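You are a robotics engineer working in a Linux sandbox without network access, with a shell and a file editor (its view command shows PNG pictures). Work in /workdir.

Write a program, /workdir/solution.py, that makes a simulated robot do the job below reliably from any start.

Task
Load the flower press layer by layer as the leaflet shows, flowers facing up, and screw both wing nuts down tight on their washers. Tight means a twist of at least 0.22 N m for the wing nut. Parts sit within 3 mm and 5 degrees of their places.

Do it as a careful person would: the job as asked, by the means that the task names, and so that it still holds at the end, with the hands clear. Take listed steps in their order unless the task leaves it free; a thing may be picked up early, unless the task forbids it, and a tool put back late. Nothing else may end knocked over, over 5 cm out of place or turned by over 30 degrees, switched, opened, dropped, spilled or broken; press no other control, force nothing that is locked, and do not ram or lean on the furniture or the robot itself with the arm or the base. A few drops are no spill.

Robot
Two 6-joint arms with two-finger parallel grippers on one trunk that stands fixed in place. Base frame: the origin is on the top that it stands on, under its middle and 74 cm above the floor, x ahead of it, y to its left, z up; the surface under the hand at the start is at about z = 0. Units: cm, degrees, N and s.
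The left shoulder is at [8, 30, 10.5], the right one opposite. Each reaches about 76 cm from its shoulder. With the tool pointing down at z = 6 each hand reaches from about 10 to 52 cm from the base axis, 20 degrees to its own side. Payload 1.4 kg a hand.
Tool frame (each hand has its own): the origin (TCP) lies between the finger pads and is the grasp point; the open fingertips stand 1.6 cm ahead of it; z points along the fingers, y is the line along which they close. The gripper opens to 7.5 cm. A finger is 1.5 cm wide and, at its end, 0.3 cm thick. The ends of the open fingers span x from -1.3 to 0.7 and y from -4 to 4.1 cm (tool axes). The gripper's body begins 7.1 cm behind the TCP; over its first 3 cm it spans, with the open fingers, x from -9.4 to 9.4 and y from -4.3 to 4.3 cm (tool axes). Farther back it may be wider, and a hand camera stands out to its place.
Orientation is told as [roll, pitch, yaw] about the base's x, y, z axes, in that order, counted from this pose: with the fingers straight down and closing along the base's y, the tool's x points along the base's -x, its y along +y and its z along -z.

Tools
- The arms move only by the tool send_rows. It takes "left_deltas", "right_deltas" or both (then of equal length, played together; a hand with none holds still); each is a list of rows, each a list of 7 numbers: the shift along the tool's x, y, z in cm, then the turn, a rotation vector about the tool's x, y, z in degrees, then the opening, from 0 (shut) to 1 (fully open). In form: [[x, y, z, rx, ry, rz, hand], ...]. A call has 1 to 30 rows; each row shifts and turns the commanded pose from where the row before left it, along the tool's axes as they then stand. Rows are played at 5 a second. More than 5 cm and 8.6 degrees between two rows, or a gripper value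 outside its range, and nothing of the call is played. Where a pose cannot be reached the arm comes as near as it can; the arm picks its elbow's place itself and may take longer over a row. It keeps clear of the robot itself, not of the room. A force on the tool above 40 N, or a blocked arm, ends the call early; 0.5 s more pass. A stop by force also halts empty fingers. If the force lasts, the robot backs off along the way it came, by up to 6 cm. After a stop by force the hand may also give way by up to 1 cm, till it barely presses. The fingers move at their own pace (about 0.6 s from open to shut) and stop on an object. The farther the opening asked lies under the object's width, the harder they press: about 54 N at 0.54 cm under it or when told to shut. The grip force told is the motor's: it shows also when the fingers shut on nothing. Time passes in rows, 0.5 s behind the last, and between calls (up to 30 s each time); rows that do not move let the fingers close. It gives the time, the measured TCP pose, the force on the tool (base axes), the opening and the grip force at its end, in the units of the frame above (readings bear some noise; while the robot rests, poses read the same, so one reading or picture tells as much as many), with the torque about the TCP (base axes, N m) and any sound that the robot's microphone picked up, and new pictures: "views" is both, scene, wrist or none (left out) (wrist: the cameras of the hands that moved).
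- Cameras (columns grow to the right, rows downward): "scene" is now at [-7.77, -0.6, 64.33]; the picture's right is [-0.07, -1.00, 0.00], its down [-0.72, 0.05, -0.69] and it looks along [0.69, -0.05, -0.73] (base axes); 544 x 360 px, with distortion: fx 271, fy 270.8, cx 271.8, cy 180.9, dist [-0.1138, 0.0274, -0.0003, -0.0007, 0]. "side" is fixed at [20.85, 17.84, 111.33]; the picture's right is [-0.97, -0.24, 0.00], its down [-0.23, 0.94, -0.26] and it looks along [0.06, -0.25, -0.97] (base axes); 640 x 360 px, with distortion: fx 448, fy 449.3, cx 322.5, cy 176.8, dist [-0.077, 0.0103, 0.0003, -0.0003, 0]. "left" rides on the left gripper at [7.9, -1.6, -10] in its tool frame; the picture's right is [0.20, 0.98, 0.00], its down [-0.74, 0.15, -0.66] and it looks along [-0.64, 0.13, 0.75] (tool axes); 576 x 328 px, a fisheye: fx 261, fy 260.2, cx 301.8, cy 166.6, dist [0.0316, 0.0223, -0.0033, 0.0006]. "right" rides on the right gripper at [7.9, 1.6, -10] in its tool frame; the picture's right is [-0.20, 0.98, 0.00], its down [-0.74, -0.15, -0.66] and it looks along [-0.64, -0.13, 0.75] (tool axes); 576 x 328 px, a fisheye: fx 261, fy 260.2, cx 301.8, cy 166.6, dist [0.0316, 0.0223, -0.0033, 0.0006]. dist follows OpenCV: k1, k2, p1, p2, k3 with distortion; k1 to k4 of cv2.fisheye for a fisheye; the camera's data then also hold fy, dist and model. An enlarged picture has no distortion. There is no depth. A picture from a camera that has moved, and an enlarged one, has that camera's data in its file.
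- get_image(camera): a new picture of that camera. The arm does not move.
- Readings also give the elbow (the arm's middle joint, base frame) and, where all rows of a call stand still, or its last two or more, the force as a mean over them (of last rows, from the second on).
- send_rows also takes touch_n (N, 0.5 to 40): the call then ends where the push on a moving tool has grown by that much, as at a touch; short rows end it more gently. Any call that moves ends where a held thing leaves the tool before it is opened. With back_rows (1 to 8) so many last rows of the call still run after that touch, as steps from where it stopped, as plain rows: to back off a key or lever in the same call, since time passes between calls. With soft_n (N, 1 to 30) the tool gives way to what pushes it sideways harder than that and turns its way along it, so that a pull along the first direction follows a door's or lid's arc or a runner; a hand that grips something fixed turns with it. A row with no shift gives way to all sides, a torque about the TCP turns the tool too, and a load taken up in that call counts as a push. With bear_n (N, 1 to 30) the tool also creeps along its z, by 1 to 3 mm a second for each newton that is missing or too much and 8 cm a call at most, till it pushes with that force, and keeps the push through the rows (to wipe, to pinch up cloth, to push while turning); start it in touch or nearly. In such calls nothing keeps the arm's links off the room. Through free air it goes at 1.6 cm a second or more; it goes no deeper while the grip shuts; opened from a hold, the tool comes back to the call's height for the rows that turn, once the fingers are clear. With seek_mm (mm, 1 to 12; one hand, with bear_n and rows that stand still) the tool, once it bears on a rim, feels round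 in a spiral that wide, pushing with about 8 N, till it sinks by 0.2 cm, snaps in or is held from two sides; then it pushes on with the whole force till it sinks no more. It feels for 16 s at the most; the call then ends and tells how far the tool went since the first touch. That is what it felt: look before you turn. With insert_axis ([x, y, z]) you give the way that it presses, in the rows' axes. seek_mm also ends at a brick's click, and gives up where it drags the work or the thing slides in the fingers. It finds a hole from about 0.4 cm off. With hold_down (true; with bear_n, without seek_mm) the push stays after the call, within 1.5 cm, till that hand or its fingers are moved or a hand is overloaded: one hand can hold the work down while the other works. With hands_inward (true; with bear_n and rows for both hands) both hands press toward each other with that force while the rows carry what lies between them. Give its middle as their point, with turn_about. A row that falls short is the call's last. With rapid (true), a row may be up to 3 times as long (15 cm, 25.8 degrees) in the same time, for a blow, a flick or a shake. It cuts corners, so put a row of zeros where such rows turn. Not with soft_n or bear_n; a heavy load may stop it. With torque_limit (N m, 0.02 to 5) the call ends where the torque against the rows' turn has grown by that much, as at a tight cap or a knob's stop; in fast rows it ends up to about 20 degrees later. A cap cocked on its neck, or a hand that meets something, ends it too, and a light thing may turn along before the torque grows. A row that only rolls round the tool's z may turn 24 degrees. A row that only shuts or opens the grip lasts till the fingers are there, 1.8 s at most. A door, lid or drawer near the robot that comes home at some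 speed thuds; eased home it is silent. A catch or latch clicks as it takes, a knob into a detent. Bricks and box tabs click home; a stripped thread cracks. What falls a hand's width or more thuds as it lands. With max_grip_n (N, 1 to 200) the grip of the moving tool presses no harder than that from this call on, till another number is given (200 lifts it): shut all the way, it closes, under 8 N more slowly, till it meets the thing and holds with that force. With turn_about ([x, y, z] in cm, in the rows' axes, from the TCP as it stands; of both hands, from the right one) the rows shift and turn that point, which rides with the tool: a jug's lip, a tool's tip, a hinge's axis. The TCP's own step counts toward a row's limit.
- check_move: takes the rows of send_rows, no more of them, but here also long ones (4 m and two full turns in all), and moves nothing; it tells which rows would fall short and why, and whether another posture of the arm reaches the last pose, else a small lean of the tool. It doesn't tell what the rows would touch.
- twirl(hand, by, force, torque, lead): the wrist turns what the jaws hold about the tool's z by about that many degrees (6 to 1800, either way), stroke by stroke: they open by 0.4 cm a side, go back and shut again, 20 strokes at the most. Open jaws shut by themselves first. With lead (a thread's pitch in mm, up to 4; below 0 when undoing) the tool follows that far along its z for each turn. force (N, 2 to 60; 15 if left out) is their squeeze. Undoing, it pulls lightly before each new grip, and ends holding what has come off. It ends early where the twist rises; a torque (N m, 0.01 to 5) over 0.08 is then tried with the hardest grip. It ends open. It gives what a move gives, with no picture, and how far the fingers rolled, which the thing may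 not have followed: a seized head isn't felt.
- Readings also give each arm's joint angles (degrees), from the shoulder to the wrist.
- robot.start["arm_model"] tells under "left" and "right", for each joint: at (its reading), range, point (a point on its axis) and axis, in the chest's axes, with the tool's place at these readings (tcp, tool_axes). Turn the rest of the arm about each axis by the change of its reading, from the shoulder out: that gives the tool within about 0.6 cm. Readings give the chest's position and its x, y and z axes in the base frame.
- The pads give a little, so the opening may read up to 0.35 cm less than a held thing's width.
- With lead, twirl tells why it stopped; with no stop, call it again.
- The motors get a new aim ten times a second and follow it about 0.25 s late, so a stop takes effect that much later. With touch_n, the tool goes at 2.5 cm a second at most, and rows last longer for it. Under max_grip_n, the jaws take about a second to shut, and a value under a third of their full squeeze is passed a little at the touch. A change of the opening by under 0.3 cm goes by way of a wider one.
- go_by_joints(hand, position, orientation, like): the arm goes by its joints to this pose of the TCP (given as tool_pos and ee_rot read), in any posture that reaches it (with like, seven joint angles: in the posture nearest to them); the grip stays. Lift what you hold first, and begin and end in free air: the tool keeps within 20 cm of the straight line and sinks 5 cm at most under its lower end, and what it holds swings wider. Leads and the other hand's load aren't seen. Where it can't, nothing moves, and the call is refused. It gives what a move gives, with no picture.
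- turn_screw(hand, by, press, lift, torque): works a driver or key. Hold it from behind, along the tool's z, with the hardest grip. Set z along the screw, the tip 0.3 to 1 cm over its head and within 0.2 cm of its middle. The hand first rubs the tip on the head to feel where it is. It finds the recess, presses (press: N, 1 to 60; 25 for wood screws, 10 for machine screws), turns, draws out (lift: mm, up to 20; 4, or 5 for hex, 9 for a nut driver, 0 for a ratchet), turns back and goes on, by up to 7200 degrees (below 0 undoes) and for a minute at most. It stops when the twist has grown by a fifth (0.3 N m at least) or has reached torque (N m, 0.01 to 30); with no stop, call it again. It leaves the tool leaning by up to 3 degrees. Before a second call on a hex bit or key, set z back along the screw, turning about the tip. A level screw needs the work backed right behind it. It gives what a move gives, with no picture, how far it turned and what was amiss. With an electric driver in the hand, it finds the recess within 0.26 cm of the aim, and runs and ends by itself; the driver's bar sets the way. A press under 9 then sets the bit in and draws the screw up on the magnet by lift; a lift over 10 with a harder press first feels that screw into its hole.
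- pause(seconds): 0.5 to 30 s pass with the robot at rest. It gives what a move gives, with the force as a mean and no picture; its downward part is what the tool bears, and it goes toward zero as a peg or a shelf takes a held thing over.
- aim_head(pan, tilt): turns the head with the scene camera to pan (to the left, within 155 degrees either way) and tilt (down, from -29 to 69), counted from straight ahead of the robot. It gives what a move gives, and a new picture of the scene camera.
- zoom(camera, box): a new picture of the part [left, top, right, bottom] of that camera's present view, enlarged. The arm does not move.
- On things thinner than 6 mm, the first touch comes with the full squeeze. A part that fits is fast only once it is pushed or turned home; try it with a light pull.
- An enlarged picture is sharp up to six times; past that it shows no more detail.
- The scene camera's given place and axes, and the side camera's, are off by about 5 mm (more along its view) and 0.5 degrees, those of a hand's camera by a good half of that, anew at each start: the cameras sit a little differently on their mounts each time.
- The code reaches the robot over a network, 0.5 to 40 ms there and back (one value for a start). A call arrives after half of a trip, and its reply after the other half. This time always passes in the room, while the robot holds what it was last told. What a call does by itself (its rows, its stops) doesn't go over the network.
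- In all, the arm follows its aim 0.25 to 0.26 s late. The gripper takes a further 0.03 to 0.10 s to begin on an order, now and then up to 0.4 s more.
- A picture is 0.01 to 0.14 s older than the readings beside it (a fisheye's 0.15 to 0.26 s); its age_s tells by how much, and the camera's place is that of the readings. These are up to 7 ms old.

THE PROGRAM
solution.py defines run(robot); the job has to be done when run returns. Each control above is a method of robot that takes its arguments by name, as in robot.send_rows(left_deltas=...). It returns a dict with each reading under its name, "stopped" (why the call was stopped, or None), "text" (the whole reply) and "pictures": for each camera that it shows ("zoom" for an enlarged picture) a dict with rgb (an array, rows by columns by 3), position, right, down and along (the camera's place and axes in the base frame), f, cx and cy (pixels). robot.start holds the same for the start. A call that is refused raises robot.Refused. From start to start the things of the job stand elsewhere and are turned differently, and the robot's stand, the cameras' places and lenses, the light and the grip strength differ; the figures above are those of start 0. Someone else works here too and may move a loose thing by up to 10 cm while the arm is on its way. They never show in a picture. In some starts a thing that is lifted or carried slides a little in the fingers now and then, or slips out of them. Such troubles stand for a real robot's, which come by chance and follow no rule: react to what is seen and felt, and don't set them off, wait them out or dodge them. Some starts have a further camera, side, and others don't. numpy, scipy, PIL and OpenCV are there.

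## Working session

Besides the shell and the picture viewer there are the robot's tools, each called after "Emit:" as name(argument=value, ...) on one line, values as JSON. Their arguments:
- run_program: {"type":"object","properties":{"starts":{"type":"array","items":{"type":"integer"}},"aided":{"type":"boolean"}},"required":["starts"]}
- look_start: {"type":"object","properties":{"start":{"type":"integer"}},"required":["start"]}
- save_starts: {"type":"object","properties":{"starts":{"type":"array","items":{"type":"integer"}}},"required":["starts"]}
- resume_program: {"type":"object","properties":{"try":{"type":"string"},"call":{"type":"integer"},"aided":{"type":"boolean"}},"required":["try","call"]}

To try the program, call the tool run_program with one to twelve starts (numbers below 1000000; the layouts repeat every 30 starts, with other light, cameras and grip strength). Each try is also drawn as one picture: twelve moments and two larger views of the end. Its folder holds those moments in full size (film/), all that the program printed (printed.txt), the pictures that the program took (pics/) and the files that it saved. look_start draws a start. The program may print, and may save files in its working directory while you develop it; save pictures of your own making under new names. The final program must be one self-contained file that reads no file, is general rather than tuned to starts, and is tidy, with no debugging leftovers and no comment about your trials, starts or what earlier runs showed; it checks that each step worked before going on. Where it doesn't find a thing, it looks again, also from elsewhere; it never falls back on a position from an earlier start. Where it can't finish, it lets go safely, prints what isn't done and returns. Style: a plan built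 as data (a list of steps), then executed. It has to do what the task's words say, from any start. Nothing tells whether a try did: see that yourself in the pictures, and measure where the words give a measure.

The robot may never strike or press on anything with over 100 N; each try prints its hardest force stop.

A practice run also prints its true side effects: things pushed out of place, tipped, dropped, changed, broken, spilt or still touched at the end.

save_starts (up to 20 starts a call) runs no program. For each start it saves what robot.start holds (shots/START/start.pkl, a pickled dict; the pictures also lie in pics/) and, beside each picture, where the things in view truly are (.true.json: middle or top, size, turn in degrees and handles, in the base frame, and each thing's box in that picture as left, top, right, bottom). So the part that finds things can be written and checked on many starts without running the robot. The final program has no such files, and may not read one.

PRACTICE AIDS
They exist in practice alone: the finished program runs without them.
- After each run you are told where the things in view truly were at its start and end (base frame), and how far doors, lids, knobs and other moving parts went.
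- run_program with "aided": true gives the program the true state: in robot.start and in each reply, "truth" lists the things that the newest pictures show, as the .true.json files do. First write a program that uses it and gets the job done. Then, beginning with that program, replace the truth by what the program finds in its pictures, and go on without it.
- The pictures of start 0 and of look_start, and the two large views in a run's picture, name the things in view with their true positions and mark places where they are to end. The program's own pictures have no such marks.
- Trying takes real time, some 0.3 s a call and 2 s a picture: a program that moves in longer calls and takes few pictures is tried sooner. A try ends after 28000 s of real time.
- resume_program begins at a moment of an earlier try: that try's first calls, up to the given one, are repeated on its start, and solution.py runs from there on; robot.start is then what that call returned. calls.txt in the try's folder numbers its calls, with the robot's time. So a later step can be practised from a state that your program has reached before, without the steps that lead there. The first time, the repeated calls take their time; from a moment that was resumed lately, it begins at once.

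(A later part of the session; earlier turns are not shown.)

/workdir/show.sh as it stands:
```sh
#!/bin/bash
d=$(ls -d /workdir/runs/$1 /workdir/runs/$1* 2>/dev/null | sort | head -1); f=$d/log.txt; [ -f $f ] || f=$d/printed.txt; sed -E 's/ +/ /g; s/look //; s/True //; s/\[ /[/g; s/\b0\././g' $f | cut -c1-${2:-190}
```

Emit:
run_program(starts=[1,3,7,11,12,13,19,20], aided=true)

```text
start 1: the program ran to its end; ended at 122 s after 64 calls; force stops 0; side effects: press nut0 is still touched; picture: runs/022_start1/film.png
truly, at the start (base frame, cm): press card middle [30.7, 22.5, 2.8], turned -90.0 degrees; yellow flower sheet middle [38.9, -28.5, 2.8], turned -90.0 degrees; white blotter middle [38.9, 22.5, 2.8], turned -90.0 degrees; press card middle [22.5, -28.5, 2.8], turned -90.0 degrees; blue flower sheet middle [22.5, 22.5, 2.8], turned -90.0 degrees; white blotter middle [47.1, 22.5, 2.8], turned -90.0 degrees; press plate middle [30.7, -28.5, 3.2], turned -90.0 degrees; press washer middle [26.5, 0.0, 2.9], turned -90.0 degrees; press washer middle [26.5, -6.0, 2.9], turned -90.0 degrees; wing nut middle [22.8, 5.5, 2.9], turned 138.0 degrees; wing nut middle [15.5, -16.1, 0.7], turned -9.0 degrees; flower press leaflet middle [63.0, 27.0, 13.3], turned -90.0 degrees; yellow painting shirt middle [62.1, -18.9, 3.8], its own corners (two of the hem, then the upper outer ends) [[64.4, -15.9, 0.5], [63.4, -21.7, 0.5], [65.3, -28.4, 0.5], [57.8, -13.9, 0.5]], the middle of its top edge [61.7, -22.4, 6.4], 18% lying open; washing basket middle [62.7, -20.0, 3.0], turned -90.0 degrees; press base middle [37.5, -3.0, 5.1], turned -90.0 degrees; drawing board middle [34.5, -3.0, 1.5], turned -90.0 degrees
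truly, at the end (base frame, cm): press card middle [30.7, 22.5, 2.8], turned -90.0 degrees; yellow flower sheet middle [38.9, -28.5, 2.8], turned -90.0 degrees; white blotter middle [38.9, 22.5, 2.8], turned -90.0 degrees; press card middle [22.5, -28.5, 2.8], turned -90.0 degrees; blue flower sheet middle [22.5, 22.5, 2.8], turned -90.0 degrees; white blotter middle [47.1, 22.5, 2.8], turned -90.0 degrees; press plate middle [30.7, -28.5, 3.2], turned -90.0 degrees; press washer middle [26.5, 0.0, 2.9], turned -90.0 degrees; press washer middle [26.5, -6.0, 2.9], turned -90.0 degrees; wing nut middle [37.5, -10.2, 9.9], turned -150.0 degrees; wing nut middle [15.1, -16.5, 0.7], turned 22.0 degrees; press base middle [37.5, -3.0, 5.1], turned -90.0 degrees; drawing board middle [34.5, -3.0, 1.5], turned -90.0 degrees; yellow painting shirt middle [62.1, -18.9, 3.8], its own corners (two of the hem, then the upper outer ends) [[64.4, -15.9, 0.5], [63.4, -21.7, 0.5], [65.3, -28.4, 0.5], [57.8, -13.9, 0.5]], the middle of its top edge [61.7, -22.4, 6.4], 18% lying open; flower press leaflet middle [63.0, 27.0, 13.3], turned -90.0 degrees; washing basket middle [62.7, -20.0, 3.0], turned -90.0 degrees
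TROUBLE the nut cannot be made out in the hand
fetched 229

start 3: the program ran to its end; ended at 148 s after 153 calls; force stops 0; side effects: none; picture: runs/022_start3/film.png
truly, at the start (base frame, cm): press card middle [30.7, 22.5, 2.8], turned -90.0 degrees; yellow flower sheet middle [38.9, -28.5, 2.8], turned -90.0 degrees; white blotter middle [38.9, 22.5, 2.8], turned -90.0 degrees; press card middle [22.5, -28.5, 2.8], turned -90.0 degrees; blue flower sheet middle [22.5, 22.5, 2.8], turned -90.0 degrees; white blotter middle [47.1, 22.5, 2.8], turned -90.0 degrees; press plate middle [30.7, -28.5, 3.2], turned -90.0 degrees; press washer middle [26.5, 0.0, 2.9], turned -90.0 degrees; press washer middle [26.5, -6.0, 2.9], turned -90.0 degrees; wing nut middle [14.3, 0.8, 0.7], turned -87.0 degrees; wing nut middle [14.2, -11.3, 1.1], turned -159.0 degrees; flower press leaflet middle [63.2, 25.0, 13.3], turned -90.0 degrees; yellow painting shirt middle [62.1, -18.9, 3.8], its own corners (two of the hem, then the upper outer ends) [[64.4, -15.9, 0.5], [63.4, -21.7, 0.5], [65.3, -28.4, 0.5], [57.8, -13.9, 0.5]], the middle of its top edge [61.7, -22.4, 6.4], 18% lying open; washing basket middle [62.7, -20.0, 3.0], turned -90.0 degrees; press base middle [37.5, -3.0, 5.1], turned -90.0 degrees; drawing board middle [34.5, -3.0, 1.5], turned -90.0 degrees
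truly, at the end (base frame, cm): press card middle [30.7, 22.5, 2.8], turned -90.0 degrees; yellow flower sheet middle [38.9, -28.5, 2.8], turned -90.0 degrees; white blotter middle [38.9, 22.5, 2.8], turned -90.0 degrees; press card middle [22.5, -28.5, 2.8], turned -90.0 degrees; blue flower sheet middle [22.5, 22.5, 2.8], turned -90.0 degrees; white blotter middle [47.1, 22.5, 2.8], turned -90.0 degrees; press plate middle [30.7, -28.5, 3.2], turned -90.0 degrees; press washer middle [26.5, 0.0, 2.9], turned -90.0 degrees; press washer middle [26.5, -6.0, 2.9], turned -90.0 degrees; wing nut middle [14.5, 0.3, 0.7], turned -61.0 degrees; wing nut middle [14.2, -11.3, 1.1], turned -159.0 degrees; drawing board middle [34.5, -3.0, 1.5], turned -90.0 degrees; press base middle [37.5, -3.0, 5.1], turned -90.0 degrees; flower press leaflet middle [63.2, 25.0, 13.3], turned -90.0 degrees
TROUBLE the hand does not get into place over the nut
TROUBLE the nut is no longer held as it was
TROUBLE the right arm did not get through

start 7: the program ran to its end; ended at 137 s after 78 calls; force stops 0; side effects: press nut0 is still touched; picture: runs/022_start7/film.png
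truly, at the start (base frame, cm): press card middle [30.7, 22.5, 2.8], turned -90.0 degrees; yellow flower sheet middle [38.9, -28.5, 2.8], turned -90.0 degrees; white blotter middle [38.9, 22.5, 2.8], turned -90.0 degrees; press card middle [22.5, -28.5, 2.8], turned -90.0 degrees; blue flower sheet middle [22.5, 22.5, 2.8], turned -90.0 degrees; white blotter middle [47.1, 22.5, 2.8], turned -90.0 degrees; press plate middle [30.7, -28.5, 3.2], turned -90.0 degrees; press washer middle [26.5, 0.0, 2.9], turned -90.0 degrees; press washer middle [26.5, -6.0, 2.9], turned -90.0 degrees; wing nut middle [23.9, 5.4, 2.9], turned 73.0 degrees; wing nut middle [13.3, -16.6, 0.6], turned 113.0 degrees; flower press leaflet middle [63.0, 27.0, 13.3], turned -90.0 degrees; yellow painting shirt middle [62.1, -18.9, 3.8], its own corners (two of the hem, then the upper outer ends) [[64.4, -15.9, 0.5], [63.4, -21.7, 0.5], [65.3, -28.4, 0.5], [57.8, -13.9, 0.5]], the middle of its top edge [61.7, -22.4, 6.4], 18% lying open; washing basket middle [62.7, -20.0, 3.0], turned -90.0 degrees; press base middle [37.5, -3.0, 5.1], turned -90.0 degrees; drawing board middle [34.5, -3.0, 1.5], turned -90.0 degrees
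truly, at the end (base frame, cm): press card middle [30.7, 22.5, 2.8], turned -90.0 degrees; yellow flower sheet middle [38.9, -28.5, 2.8], turned -90.0 degrees; white blotter middle [38.9, 22.5, 2.8], turned -90.0 degrees; press card middle [22.5, -28.5, 2.8], turned -90.0 degrees; blue flower sheet middle [22.5, 22.5, 2.8], turned -90.0 degrees; white blotter middle [47.1, 22.5, 2.8], turned -90.0 degrees; press plate middle [30.7, -28.5, 3.2], turned -90.0 degrees; press washer middle [26.5, 0.0, 2.9], turned -90.0 degrees; press washer middle [26.5, -6.0, 2.9], turned -90.0 degrees; wing nut middle [37.5, -10.3, 9.9], turned 33.0 degrees; wing nut middle [13.3, -16.6, 0.6], turned 113.0 degrees; press base middle [37.5, -3.0, 5.1], turned -90.0 degrees; drawing board middle [34.5, -3.0, 1.5], turned -90.0 degrees; yellow painting shirt middle [62.1, -18.9, 3.8], its own corners (two of the hem, then the upper outer ends) [[64.4, -15.9, 0.5], [63.4, -21.7, 0.5], [65.3, -28.4, 0.5], [57.8, -13.9, 0.5]], the middle of its top edge [61.7, -22.4, 6.4], 18% lying open; washing basket middle [62.7, -20.0, 3.0], turned -90.0 degrees; flower press leaflet middle [63.0, 27.0, 13.3], turned -90.0 degrees
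TROUBLE the hand does not get into place over the nut
fetched 278

start 11: the program ran to its end; ended at 82 s after 41 calls; force stops 0; side effects: press nut1 is still touched; picture: runs/022_start11/film.png
truly, at the start (base frame, cm): press card middle [30.7, 22.5, 2.8], turned -90.0 degrees; yellow flower sheet middle [38.9, -28.5, 2.8], turned -90.0 degrees; white blotter middle [38.9, 22.5, 2.8], turned -90.0 degrees; press card middle [22.5, -28.5, 2.8], turned -90.0 degrees; blue flower sheet middle [22.5, 22.5, 2.8], turned -90.0 degrees; white blotter middle [47.1, 22.5, 2.8], turned -90.0 degrees; press plate middle [30.7, -28.5, 3.2], turned -90.0 degrees; press washer middle [26.5, 0.0, 2.9], turned -90.0 degrees; press washer middle [26.5, -6.0, 2.9], turned -90.0 degrees; wing nut middle [14.0, 8.9, 0.6], turned 87.0 degrees; wing nut middle [20.7, -12.2, 2.9], turned 106.0 degrees; flower press leaflet middle [62.5, 29.8, 13.3], turned -90.0 degrees; yellow painting shirt middle [62.1, -18.9, 3.8], its own corners (two of the hem, then the upper outer ends) [[64.4, -15.9, 0.5], [63.4, -21.7, 0.5], [65.3, -28.4, 0.5], [57.8, -13.9, 0.5]], the middle of its top edge [61.7, -22.4, 6.4], 18% lying open; washing basket middle [62.7, -20.0, 3.0], turned -90.0 degrees; press base middle [37.5, -3.0, 5.1], turned -90.0 degrees; drawing board middle [34.5, -3.0, 1.5], turned -90.0 degrees
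truly, at the end (base frame, cm): press card middle [30.7, 22.5, 2.8], turned -90.0 degrees; yellow flower sheet middle [38.9, -28.5, 2.8], turned -90.0 degrees; white blotter middle [38.9, 22.5, 2.8], turned -90.0 degrees; press card middle [22.5, -28.5, 2.8], turned -90.0 degrees; blue flower sheet middle [22.5, 22.5, 2.8], turned -90.0 degrees; white blotter middle [47.1, 22.5, 2.8], turned -90.0 degrees; press plate middle [30.7, -28.5, 3.2], turned -90.0 degrees; press washer middle [26.5, 0.0, 2.9], turned -90.0 degrees; press washer middle [26.5, -6.0, 2.9], turned -90.0 degrees; wing nut middle [14.0, 8.9, 0.6], turned 87.0 degrees; wing nut middle [37.5, -10.3, 10.0], turned -148.0 degrees; press base middle [37.5, -3.0, 5.1], turned -90.0 degrees; drawing board middle [34.5, -3.0, 1.5], turned -90.0 degrees; yellow painting shirt middle [62.1, -18.9, 3.8], its own corners (two of the hem, then the upper outer ends) [[64.4, -15.9, 0.5], [63.4, -21.7, 0.5], [65.3, -28.4, 0.5], [57.8, -13.9, 0.5]], the middle of its top edge [61.7, -22.4, 6.4], 18% lying open; flower press leaflet middle [62.5, 29.8, 13.3], turned -90.0 degrees; washing basket middle [62.7, -20.0, 3.0], turned -90.0 degrees
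fetched 163

start 12: the program ran to its end; ended at 110 s after 59 calls; force stops 0; side effects: none; picture: runs/022_start12/film.png
truly, at the start (base frame, cm): press card middle [30.7, 22.5, 2.8], turned -90.0 degrees; yellow flower sheet middle [38.9, -28.5, 2.8], turned -90.0 degrees; white blotter middle [38.9, 22.5, 2.8], turned -90.0 degrees; press card middle [22.5, -28.5, 2.8], turned -90.0 degrees; blue flower sheet middle [22.5, 22.5, 2.8], turned -90.0 degrees; white blotter middle [47.1, 22.5, 2.8], turned -90.0 degrees; press plate middle [30.7, -28.5, 3.2], turned -90.0 degrees; press washer middle [26.5, 0.0, 2.9], turned -90.0 degrees; press washer middle [26.5, -6.0, 2.9], turned -90.0 degrees; wing nut middle [14.4, 11.9, 0.6], turned -136.0 degrees; wing nut middle [22.8, -10.8, 2.9], turned -159.0 degrees; flower press leaflet middle [63.0, 27.0, 13.3], turned -90.0 degrees; yellow painting shirt middle [62.1, -18.9, 3.8], its own corners (two of the hem, then the upper outer ends) [[64.4, -15.9, 0.5], [63.4, -21.7, 0.5], [65.3, -28.4, 0.5], [57.8, -13.9, 0.5]], the middle of its top edge [61.7, -22.4, 6.4], 18% lying open; washing basket middle [62.7, -20.0, 3.0], turned -90.0 degrees; press base middle [37.5, -3.0, 5.1], turned -90.0 degrees; drawing board middle [34.5, -3.0, 1.5], turned -90.0 degrees
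truly, at the end (base frame, cm): press card middle [30.7, 22.5, 2.8], turned -90.0 degrees; yellow flower sheet middle [38.9, -28.5, 2.8], turned -90.0 degrees; white blotter middle [38.9, 22.5, 2.8], turned -90.0 degrees; press card middle [22.5, -28.5, 2.8], turned -90.0 degrees; blue flower sheet middle [22.5, 22.5, 2.8], turned -90.0 degrees; white blotter middle [47.1, 22.5, 2.8], turned -90.0 degrees; press plate middle [30.7, -28.5, 3.2], turned -90.0 degrees; press washer middle [26.5, 0.0, 2.9], turned -90.0 degrees; press washer middle [26.5, -6.0, 2.9], turned -90.0 degrees; wing nut middle [14.4, 11.9, 0.6], turned -136.0 degrees; wing nut middle [22.7, -11.4, 2.9], turned -159.0 degrees; drawing board middle [34.5, -3.0, 1.5], turned -90.0 degrees; press base middle [37.5, -3.0, 5.1], turned -90.0 degrees; blue painting shirt middle [63.3, -50.1, 3.8], its own corners (two of the hem, then the upper outer ends) [[61.0, -53.1, 0.5], [62.0, -47.3, 0.5], [60.1, -40.6, 0.5], [67.6, -55.1, 0.5]], the middle of its top edge [63.7, -46.6, 6.4], 17% lying open; washing basket middle [62.7, -49.0, 3.0], turned -90.0 degrees; yellow painting shirt middle [62.1, -18.9, 3.8], its own corners (two of the hem, then the upper outer ends) [[64.4, -15.9, 0.5], [63.4, -21.7, 0.5], [65.3, -28.4, 0.5], [57.8, -13.9, 0.5]], the middle of its top edge [61.7, -22.4, 6.4], 18% lying open
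TROUBLE the left arm did not get through
TROUBLE the left arm cannot reach far enough
TROUBLE the left arm cannot reach far enough

start 13: the program ran to its end; ended at 211 s after 108 calls; force stops 0; side effects: press nut0 is still touched; picture: runs/022_start13/film.png
truly, at the start (base frame, cm): press card middle [30.7, 22.5, 2.8], turned -90.0 degrees; yellow flower sheet middle [38.9, -28.5, 2.8], turned -90.0 degrees; white blotter middle [38.9, 22.5, 2.8], turned -90.0 degrees; press card middle [22.5, -28.5, 2.8], turned -90.0 degrees; blue flower sheet middle [22.5, 22.5, 2.8], turned -90.0 degrees; white blotter middle [47.1, 22.5, 2.8], turned -90.0 degrees; press plate middle [30.7, -28.5, 3.2], turned -90.0 degrees; press washer middle [26.5, 0.0, 2.9], turned -90.0 degrees; press washer middle [26.5, -6.0, 2.9], turned -90.0 degrees; wing nut middle [23.8, 5.1, 2.9], turned 116.0 degrees; wing nut middle [12.9, -14.3, 0.6], turned 123.0 degrees; flower press leaflet middle [63.0, 27.0, 13.3], turned -90.0 degrees; yellow painting shirt middle [62.1, -18.9, 3.8], its own corners (two of the hem, then the upper outer ends) [[64.4, -15.9, 0.5], [63.4, -21.7, 0.5], [65.3, -28.4, 0.5], [57.8, -13.9, 0.5]], the middle of its top edge [61.7, -22.4, 6.4], 18% lying open; washing basket middle [62.7, -20.0, 3.0], turned -90.0 degrees; press base middle [37.5, -3.0, 5.1], turned -90.0 degrees; drawing board middle [34.5, -3.0, 1.5], turned -90.0 degrees
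truly, at the end (base frame, cm): press card middle [30.7, 22.5, 2.8], turned -90.0 degrees; yellow flower sheet middle [38.9, -28.5, 2.8], turned -90.0 degrees; white blotter middle [38.9, 22.5, 2.8], turned -90.0 degrees; press card middle [22.5, -28.5, 2.8], turned -90.0 degrees; blue flower sheet middle [22.5, 22.5, 2.8], turned -90.0 degrees; white blotter middle [47.1, 22.5, 2.8], turned -90.0 degrees; press plate middle [30.7, -28.5, 3.2], turned -90.0 degrees; press washer middle [26.5, 0.0, 2.9], turned -90.0 degrees; press washer middle [26.5, -6.0, 2.9], turned -90.0 degrees; wing nut middle [38.0, -10.7, 10.5], turned -145.0 degrees; wing nut middle [15.7, -15.3, 0.7], turned 92.0 degrees; press base middle [37.5, -3.0, 5.1], turned -90.0 degrees; drawing board middle [34.5, -3.0, 1.5], turned -90.0 degrees; yellow painting shirt middle [62.1, -18.9, 3.8], its own corners (two of the hem, then the upper outer ends) [[64.4, -15.9, 0.5], [63.4, -21.7, 0.5], [65.3, -28.4, 0.5], [57.8, -13.9, 0.5]], the middle of its top edge [61.7, -22.4, 6.4], 18% lying open; washing basket middle [62.7, -20.0, 3.0], turned -90.0 degrees; flower press leaflet middle [63.0, 27.0, 13.3], turned -90.0 degrees
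TROUBLE the nut is no longer held as it was
fetched 350

start 19: the program ran to its end; ended at 181 s after 109 calls; force stops 0; side effects: press board is still touched; press nut1 is still touched; picture: runs/022_start19/film.png
truly, at the start (base frame, cm): press card middle [30.7, 12.5, 2.8], turned -90.0 degrees; yellow flower sheet middle [38.9, -38.5, 2.8], turned -90.0 degrees; white blotter middle [38.9, 12.5, 2.8], turned -90.0 degrees; press card middle [22.5, -38.5, 2.8], turned -90.0 degrees; blue flower sheet middle [22.5, 12.5, 2.8], turned -90.0 degrees; white blotter middle [47.1, 12.5, 2.8], turned -90.0 degrees; press plate middle [30.7, -38.5, 3.2], turned -90.0 degrees; press washer middle [26.5, -10.0, 2.9], turned -90.0 degrees; press washer middle [26.5, -16.0, 2.9], turned -90.0 degrees; wing nut middle [21.3, -2.6, 2.9], turned 73.0 degrees; wing nut middle [17.3, -17.6, 1.2], turned -115.0 degrees; press base middle [37.5, -13.0, 5.1], turned -90.0 degrees; drawing board middle [34.5, -13.0, 1.5], turned -90.0 degrees; yellow painting shirt middle [62.1, -28.9, 3.8], its own corners (two of the hem, then the upper outer ends) [[64.4, -25.9, 0.5], [63.4, -31.7, 0.5], [65.3, -38.4, 0.5], [57.8, -23.9, 0.5]], the middle of its top edge [61.7, -32.4, 6.4], 18% lying open; washing basket middle [62.7, -30.0, 3.0], turned -90.0 degrees; flower press leaflet middle [63.0, 17.0, 13.3], turned -90.0 degrees
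truly, at the end (base frame, cm): press card middle [30.7, 12.5, 2.8], turned -90.0 degrees; yellow flower sheet middle [38.9, -38.5, 2.8], turned -90.0 degrees; white blotter middle [38.9, 12.5, 2.8], turned -90.0 degrees; press card middle [22.5, -38.5, 2.8], turned -90.0 degrees; blue flower sheet middle [22.5, 12.5, 2.8], turned -90.0 degrees; white blotter middle [47.1, 12.5, 2.8], turned -90.0 degrees; press plate middle [30.7, -38.5, 3.2], turned -90.0 degrees; press washer middle [26.5, -10.0, 2.9], turned -90.0 degrees; press washer middle [26.5, -16.0, 2.9], turned -90.0 degrees; wing nut middle [21.3, -2.6, 2.9], turned 73.0 degrees; wing nut middle [17.0, -17.1, 1.1], turned -96.0 degrees; drawing board middle [34.5, -13.0, 1.5], turned -90.0 degrees; press base middle [37.5, -13.0, 5.1], turned -90.0 degrees; flower press leaflet middle [63.0, 17.0, 13.3], turned -90.0 degrees
TROUBLE the nut cannot be taken where it lies
TROUBLE the nut cannot be taken where it lies
TROUBLE the nut is no longer held as it was

start 20: the program ran to its end; ended at 277 s after 179 calls; force stops 0; side effects: press nut0 is still touched; picture: runs/022_start20/film.png
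truly, at the start (base frame, cm): press card middle [30.7, 22.5, 2.8], turned -90.0 degrees; yellow flower sheet middle [38.9, -28.5, 2.8], turned -90.0 degrees; white blotter middle [38.9, 22.5, 2.8], turned -90.0 degrees; press card middle [22.5, -28.5, 2.8], turned -90.0 degrees; blue flower sheet middle [22.5, 22.5, 2.8], turned -90.0 degrees; white blotter middle [47.1, 22.5, 2.8], turned -90.0 degrees; press plate middle [30.7, -28.5, 3.2], turned -90.0 degrees; press washer middle [26.5, 0.0, 2.9], turned -90.0 degrees; press washer middle [26.5, -6.0, 2.9], turned -90.0 degrees; wing nut middle [15.5, 4.6, 0.7], turned 131.0 degrees; wing nut middle [19.7, -12.3, 2.9], turned 71.0 degrees; flower press leaflet middle [63.1, 27.3, 13.3], turned -90.0 degrees; yellow painting shirt middle [62.1, -18.9, 3.8], its own corners (two of the hem, then the upper outer ends) [[64.4, -15.9, 0.5], [63.4, -21.7, 0.5], [65.3, -28.4, 0.5], [57.8, -13.9, 0.5]], the middle of its top edge [61.7, -22.4, 6.4], 18% lying open; washing basket middle [62.7, -20.0, 3.0], turned -90.0 degrees; press base middle [37.5, -3.0, 5.1], turned -90.0 degrees; drawing board middle [34.5, -3.0, 1.5], turned -90.0 degrees
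truly, at the end (base frame, cm): press card middle [30.7, 22.5, 2.8], turned -90.0 degrees; yellow flower sheet middle [38.9, -28.5, 2.8], turned -90.0 degrees; white blotter middle [38.9, 22.5, 2.8], turned -90.0 degrees; press card middle [22.5, -28.5, 2.8], turned -90.0 degrees; blue flower sheet middle [22.5, 22.5, 2.8], turned -90.0 degrees; white blotter middle [47.1, 22.5, 2.8], turned -90.0 degrees; press plate middle [30.7, -28.5, 3.2], turned -90.0 degrees; press washer middle [26.5, 0.0, 2.9], turned -90.0 degrees; press washer middle [26.5, -6.0, 2.9], turned -90.0 degrees; wing nut middle [37.5, 4.3, 9.9], turned -40.0 degrees; wing nut middle [19.7, -12.3, 2.9], turned 71.0 degrees; press base middle [37.5, -3.0, 5.1], turned -90.0 degrees; drawing board middle [34.5, -3.0, 1.5], turned -90.0 degrees; blue painting shirt middle [63.3, -50.1, 3.8], its own corners (two of the hem, then the upper outer ends) [[61.0, -53.1, 0.5], [62.0, -47.3, 0.5], [60.1, -40.6, 0.5], [67.6, -55.1, 0.5]], the middle of its top edge [63.7, -46.6, 6.4], 17% lying open; washing basket middle [62.7, -49.0, 3.0], turned -90.0 degrees; flower press leaflet middle [63.1, 27.3, 13.3], turned -90.0 degrees
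TROUBLE the left arm did not get through
TROUBLE the nut cannot be made out in the hand
fetched 480
```

```bash
cd /workdir; for s in 1 3 7 12; do echo == $s; ./show.sh 022_start$s 200 | grep -v -e found -e CHECK -e calib | sed -E 's/o\[([.0-9]+) [0-9. ]+\]/o\1/g; s/ bolt / /; s/ press.*//; s/tool \[([^ ]+ [^ ]+ [^ ]+)[^]]*\]/[\1]/' | awk '/barred/{n++; if(n>2) next} !/barred/{if(n>2) print "   ("n" barred)"; n=0} 1' | cut -c1-150 | head -32; done
```

```text
== 1
[12] barred r [-22.07 -12.88 1.92] lean 0 j[70. -25. 149. 57. 90. -101.]
[13] grasp r [-22.07 -12.88 1.92] lean 0 j[42. -15. 142. 53. 90. 51.] w 1.6 gap 3.4 askew 86.47 t 50
[20] r nut o.7 o.71 m[.88 .92] [.05 -.72 -.28] part [-21.93 -12.08 .75] tilt 89.93 err [-.1 -.05 .05]
[24] r nut o.6 o.59 m[.85 .91] [-.05 -.04 -.08] part [-21.93 -12.1 .75] tilt 90.43 err [-.1 -.07 .05]
[26] grip (0, 30) 1.37 28.5
[30] r nut False o.75 m[.7 .35] m[.79 .28] [.01 -.02 .09] part [-21.92 -11.98 3.84] tilt 90.69 [22.37 -4.66] err [.31 .46 .12]
[30] PRINT TROUBLE the nut cannot be made out in the hand
[34] grip (np.float64(3.1000000000000014),) 3.07 .0
[42] grasp r [-14.76 8.45 4.07] lean 0 j[63. 36. 77. 67. 90. 14.] w 3.94 gap 5.74 askew 1.65 t 156
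[46] r nut o.23 o.76 m[.89 .87] [-1.57 -.04 -.65] part [-14.65 8.52 1.81] tilt .58 err [.04 .01 -.01]
[52] r nut o.82 m[.88 .88] [.03 .02 -.02] part [-14.72 8.49 1.8 ] tilt .2 err [-.02 -.02 -.02]
[54] grip (0, 30) 3.89 27.0
[59] r nut o.74 o.73 m[.9 .92] [.13 .01 .22] part [.16 -7.15 10.24] tilt .43 [.21 1.74] err [.06 -.06 .12]
[64] r nut o.77 m[.89 .93] [-.05 .07 -.01] part [.01 -7.3 8.89] tilt .24 [.04 .39] err [.01 -.1 .07]
[64] askew .33 [.14 .02 2.2 ]
[64] PRINT fetched 229
== 3
[12] barred l [-24.05 3.77 1.73] lean 40 j[104. 22. 121. 48. 129. -72.]
[13] barred r [-24.05 3.77 1.73] lean 40 j[103. 25. 117. 49. 129. -73.]
   (45 barred)
[57] grasp l [-23.67 3.77 1.7 ] lean 5 j[71. 12. 115. 51. 95. 71.] w 3.94 gap 5.74 askew 92.35 t 72
[64] l nut o.51 o.65 m[.88 .83] [.28 .57 -.27] part [-22.01 3.94 .75] tilt 89.77 err [.12 .08 .05]
[64] grasp l [-23.46 3.86 1.78] lean 15 j[76. 10. 118. 49. 105. 78.] w 3.94 gap 5.74 askew 74.77 t 106
[66] TEXT left hand out of reach, approached as far as the arm can: row 4 (row 4: the arm would meet the robot's body; short by .5 cm and 1.0 degrees)
[68] l nut o.65 o.66 m[.88 .89] [-.03 .05 -.16] part [-22. 3.94 .75] tilt 90.22 err [.13 .09 .05]
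[69] TEXT left hand out of reach, approached as far as the arm can: row 4 (row 4: the arm would meet the robot's body; short by .8 cm and 1.0 degrees)
[71] l nut o.66 o.66 m[.88 .89] [.03 .1 -.04] part [-21.89 4.07 .76] tilt 90.74 err [.23 .22 .04]
[72] TEXT left hand out of reach, approached as far as the arm can: row 5 (row 5: the arm would meet the robot's body; short by .4 cm and .0 degrees)
[74] l nut o.65 o.65 m[.89 .9 ] [-.07 -.19 .12] part [-22.06 4.19 .75] tilt 90.56 err [.07 .33 .04]
[75] TEXT left hand out of reach, approached as far as the arm can: row 1 (row 1: the arm would meet the robot's body; short by 2.3 cm and 7.0 degrees
[77] l nut o.66 o.48 m[.88 .9 ] [.11 .05 -.01] part [-21.96 3.95 .75] tilt 89.97 err [.16 .1 .05]
[78] TEXT left hand out of reach, approached as far as the arm can: row 1 (row 1: the arm would meet the robot's body; short by 2.4 cm and 8.0 degrees
[80] l nut o.65 o.64 m[.88 .9 ] [-.01 .01 -.02] part [-21.97 3.97 .75] tilt 89.96 err [.15 .12 .05]
[81] TEXT left hand out of reach, approached as far as the arm can: row 1 (row 1: the arm would meet the robot's body; short by 2.5 cm and 8.0 degrees
[83] l nut o.65 o.65 m[.88 .9 ] [.03 -.01 -.04] part [-21.97 3.97 .75] tilt 90.07 err [.15 .11 .05]
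[84] TEXT left hand out of reach, approached as far as the arm can: row 1 (row 1: the arm would meet the robot's body; short by 2.4 cm and 8.0 degrees
[86] l nut o.66 o.52 m[.88 .88] [.01 .01 -.] part [-21.96 3.95 .75] tilt 90.02 err [.16 .09 .05]
[86] PRINT TROUBLE the hand does not get into place over the nut
[97] barred l [-24.07 3.78 1.72] lean 40 j[104. 24. 119. 51. 128. -69.]
[98] barred r [-24.07 3.78 1.72] lean 40 j[103. 23. 119. 46. 129. -76.]
   (38 barred)
[135] grasp r [-23.46 3.81 1.73] lean 10 j[74. 14. 112. 50. 99. 71.] w 3.94 gap 5.74 askew 85.64 t 233
[142] r nut o.4 o.68 m[.88 .92] [.13 -.15 -.77] part [-22.01 3.93 .75] tilt 89.98 err [.11 .08 .05]
[144] TEXT right hand out of reach, approached as far as the arm can: row 5 (row 5: the arm would meet the robot's body; short by .9 cm and 1.0 degree
[147] r nut o.66 o.66 m[.89 .87] [-.03 -.08 -.04] part [-22.04 3.9 .75] tilt 90.22 err [.08 .04 .05]
[148] TEXT right hand out of reach, approached as far as the arm can: row 3 (row 3: the arm would meet the robot's body; short by .5 cm and .0 degrees
[150] grip (0, 30) .0 45.5
[150] PRINT TROUBLE the nut is no longer held as it was
[152] grip (np.float64(5.439999999999992),) 5.41 .0
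== 7
[12] barred r [-25.06 -13.97 1.71] lean 40 j[126. -19. 164. 48. 128. -70.]
[13] barred r [-25.3 -14.06 1.66] lean 45 j[98. -41. 160. 49. 134. 73.]
   (5 barred)
[17] grasp r [-25.02 -13.95 1.74] lean 35 j[83. -41. 157. 46. 121. 58.] w 3.94 gap 5.74 askew 81.54 t 47
[24] r nut o.49 o.66 m[.71 .83] [.82 -.27 -.71] part [-23.2 -13.22 1.1 ] tilt 116.12 err [.1 . .02]
[24] grasp r [-25.14 -14.04 1.67] lean 45 j[97. -44. 161. 47. 133. 67.] w 3.94 gap 5.74 askew 71.12 t 78
[26] TEXT right hand out of reach, approached as far as the arm can: row 5 (row 5: the arm would meet the robot's body; short by 1.1 cm and 1.0 degree
[28] r nut o.7 o.7 m[.46 .63] m[.46 .63] [.13 .16 -.01] part [-23.09 -13.14 1.09] tilt 115.55 err [.21 .09 .02]
[29] TEXT right hand out of reach, approached as far as the arm can: row 4 (row 4: the arm would meet the robot's body; short by .8 cm and 1.0 degrees
[31] r nut o.71 o.69 m[.46 .7 ] m[.46 .67] [-.06 -.08 -.01] part [-23.09 -13.24 1.09] tilt 115.98 err [.22 -.01 .02]
[32] TEXT right hand out of reach, approached as far as the arm can: row 4 (row 4: the arm would meet the robot's body; short by .9 cm and 1.0 degrees
[34] r nut o.63 o.63 m[.45 .68] m[.46 .68] [.03 -.13 -.06] part [-23.09 -13.21 1.11] tilt 116.43 err [.22 .02 .03]
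[35] TEXT right hand out of reach, approached as far as the arm can: row 4 (row 4: the arm would meet the robot's body; short by .5 cm and 1.0 degrees
[37] r nut o.62 o.61 m[.48 .68] m[.47 .68] [-.37 .27 .03] part [-23.39 -13.16 1.11] tilt 116.7 err [-.09 .09 .02]
[38] TEXT right hand out of reach, approached as far as the arm can: row 4 (row 4: the arm would meet the robot's body; short by .8 cm and 1.0 degrees
[40] r nut o.69 o.68 m[.47 .69] m[.48 .69] [.43 -.18 .06] part [-23. -13.25 1.09] tilt 115.74 err [.3 -.02 .02]
[41] TEXT right hand out of reach, approached as far as the arm can: row 5 (row 5: the arm would meet the robot's body; short by .4 cm and .0 degrees)
[43] r nut o.7 o.7 m[.47 .73] m[.48 .68] [-.48 .14 -.02] part [-23.41 -13.3 1.11] tilt 116.63 err [-.11 -.06 .03]
[44] TEXT right hand out of reach, approached as far as the arm can: row 4 (row 4: the arm would meet the robot's body; short by 1.0 cm and 1.0 degree
[46] r nut o.61 o.63 m[.45 .71] m[.46 .71] [.33 -.11 .01] part [-23.08 -13.28 1.09] tilt 115.99 err [.22 -.05 .02]
[46] PRINT TROUBLE the hand does not get into place over the nut
[57] grasp r [-13.65 8.37 4.05] lean 0 j[69. 30. 86. 64. 90. -94.] w 3.94 gap 5.74 askew .2 t 223
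[62] r nut o.81 m[.87 .91] [-.03 -.2 .03] part [-13.61 8.4 1.8 ] tilt .27 err [-.01 . -.02]
[66] r nut o.82 m[.89 .92] [.07 -.04 .01] part [-13.61 8.39 1.8 ] tilt .32 err [-. -.01 -.02]
[68] grip (0, 30) 3.86 27.5
[73] r nut o.81 m[.88 .97] [.03 .18 -.02] part [-.12 -7.11 9.58] tilt 1.86 [.27 1.08] err [.02 -.1 .06]
[78] r nut o.82 m[.89 .97] [-.01 -.03 .01] part [.06 -7.33 8.96] tilt .23 [.04 .46] err [.06 -.02 .13]
[78] askew 1.22 [-.11 .04 2.23]
[78] PRINT fetched 278
== 12
[12] barred l [-23.98 15.62 1.67] lean 45 j[85. -46. 164. 24. 117. 31.]
[13] barred l [-23.77 15.41 1.75] lean 35 j[77. -36. 157. 28. 108. 27.]
   (4 barred)
[16] grasp l [-23.69 15.34 1.78] lean 25 j[72. -26. 150. 33. 101. 25.] w 3.94 gap 5.74 askew 91.35 t 55
[22] l nut o.59 o.75 m[.85 .92] [-.4 -.56 .08] part [-22.42 14.14 1.1 ] tilt 116.38 err [.01 -.07 .02]
[23] barred l [-23.88 15.65 1.67] lean 45 j[83. -47. 165. 23. 115. 28.]
[23] grasp l [-23.67 15.43 1.75] lean 35 j[76. -36. 157. 27. 107. 25.] w 3.94 gap 5.74 askew 81.38 t 90
[25] TEXT left hand out of reach, approached as far as the arm can: row 5 (row 5: the arm would meet the robot's body; short by 1.0 cm and 1.0 degrees
[27] l nut o.72 o.71 m[.78 .79] [.21 .05 -.06] part [-22.1 14.22 1.11] tilt 116.81 err [.33 .02 .02]
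[27] grasp l [-23.55 15.74 1.68] lean 45 j[82. -47. 165. 23. 114. 27.] w 3.94 gap 5.74 askew 71.81 t 102
[30] TEXT left hand out of reach, approached as far as the arm can: row 5 (row 5: the arm would meet the robot's body; short by .6 cm and 1.0 degrees)
[30] PRINT TROUBLE the left arm did not get through
[40] barred l [-14.96 -7.27 4.07] lean 0 j[68. 54. 46. 81. 90. -.]
[41] grasp l [-14.77 -7.78 4.06] lean 5 j[68. 48. 55. 72. 90. -.] w 3.94 gap 5.74 askew 4.84 t 141
[45] l nut o.86 m[.87 .88] [.65 .07 -.45] part [-14.69 -7.82 1.8 ] tilt .15 err [.01 -.02 -.02]
[53] l nut o.84 m[.88 .86] [.07 -.04 .07] part [-14.68 -7.83 1.8 ] tilt .24 err [.02 -.03 -.02]
[56] grip (0, 30) 3.86 26.9
[56] PRINT TROUBLE the left arm cannot reach far enough
[59] grip (np.float64(5.439999999999998),) 5.47 .2
[59] PRINT TROUBLE the left arm cannot reach far enough
```

```bash
cd /workdir; ls; wc -l src/*.py dev/*.py; cat build.sh show.sh
```

```text
build.sh
dev
pics
runs
shots
show.sh
solution.py
src
src_bak1
start0
tmp
   113 src/a_base.py
   177 src/b_shapes.py
   201 src/c_vision.py
   307 src/d_kin.py
   216 src/e_find.py
   225 src/f_place.py
   198 src/g_job.py
   336 src/h_job.py
    55 dev/core0.py
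    22 dev/e1.py
    18 dev/e10.py
    18 dev/e11.py
    14 dev/e12.py
     9 dev/e13.py
    30 dev/e2.py
    41 dev/e3.py
    21 dev/e4.py
    41 dev/e5.py
    11 dev/e6.py
     5 dev/e7.py
    12 dev/e8.py
     8 dev/e9.py
    96 dev/hooks.py
    62 dev/vis0.py
  2236 total
#!/bin/bash
cd /workdir && cat src/*.py dev/hooks.py dev/$1.py > solution.py && python3 -c "import ast;ast.parse(open('solution.py').read())"
#!/bin/bash
d=$(ls -d /workdir/runs/$1 /workdir/runs/$1* 2>/dev/null | sort | head -1); f=$d/log.txt; [ -f $f ] || f=$d/printed.txt; sed -E 's/ +/ /g; s/look //; s/True //; s/\[ /[/g; s/\b0\././g' $f | cut -c1-${2:-190}
```

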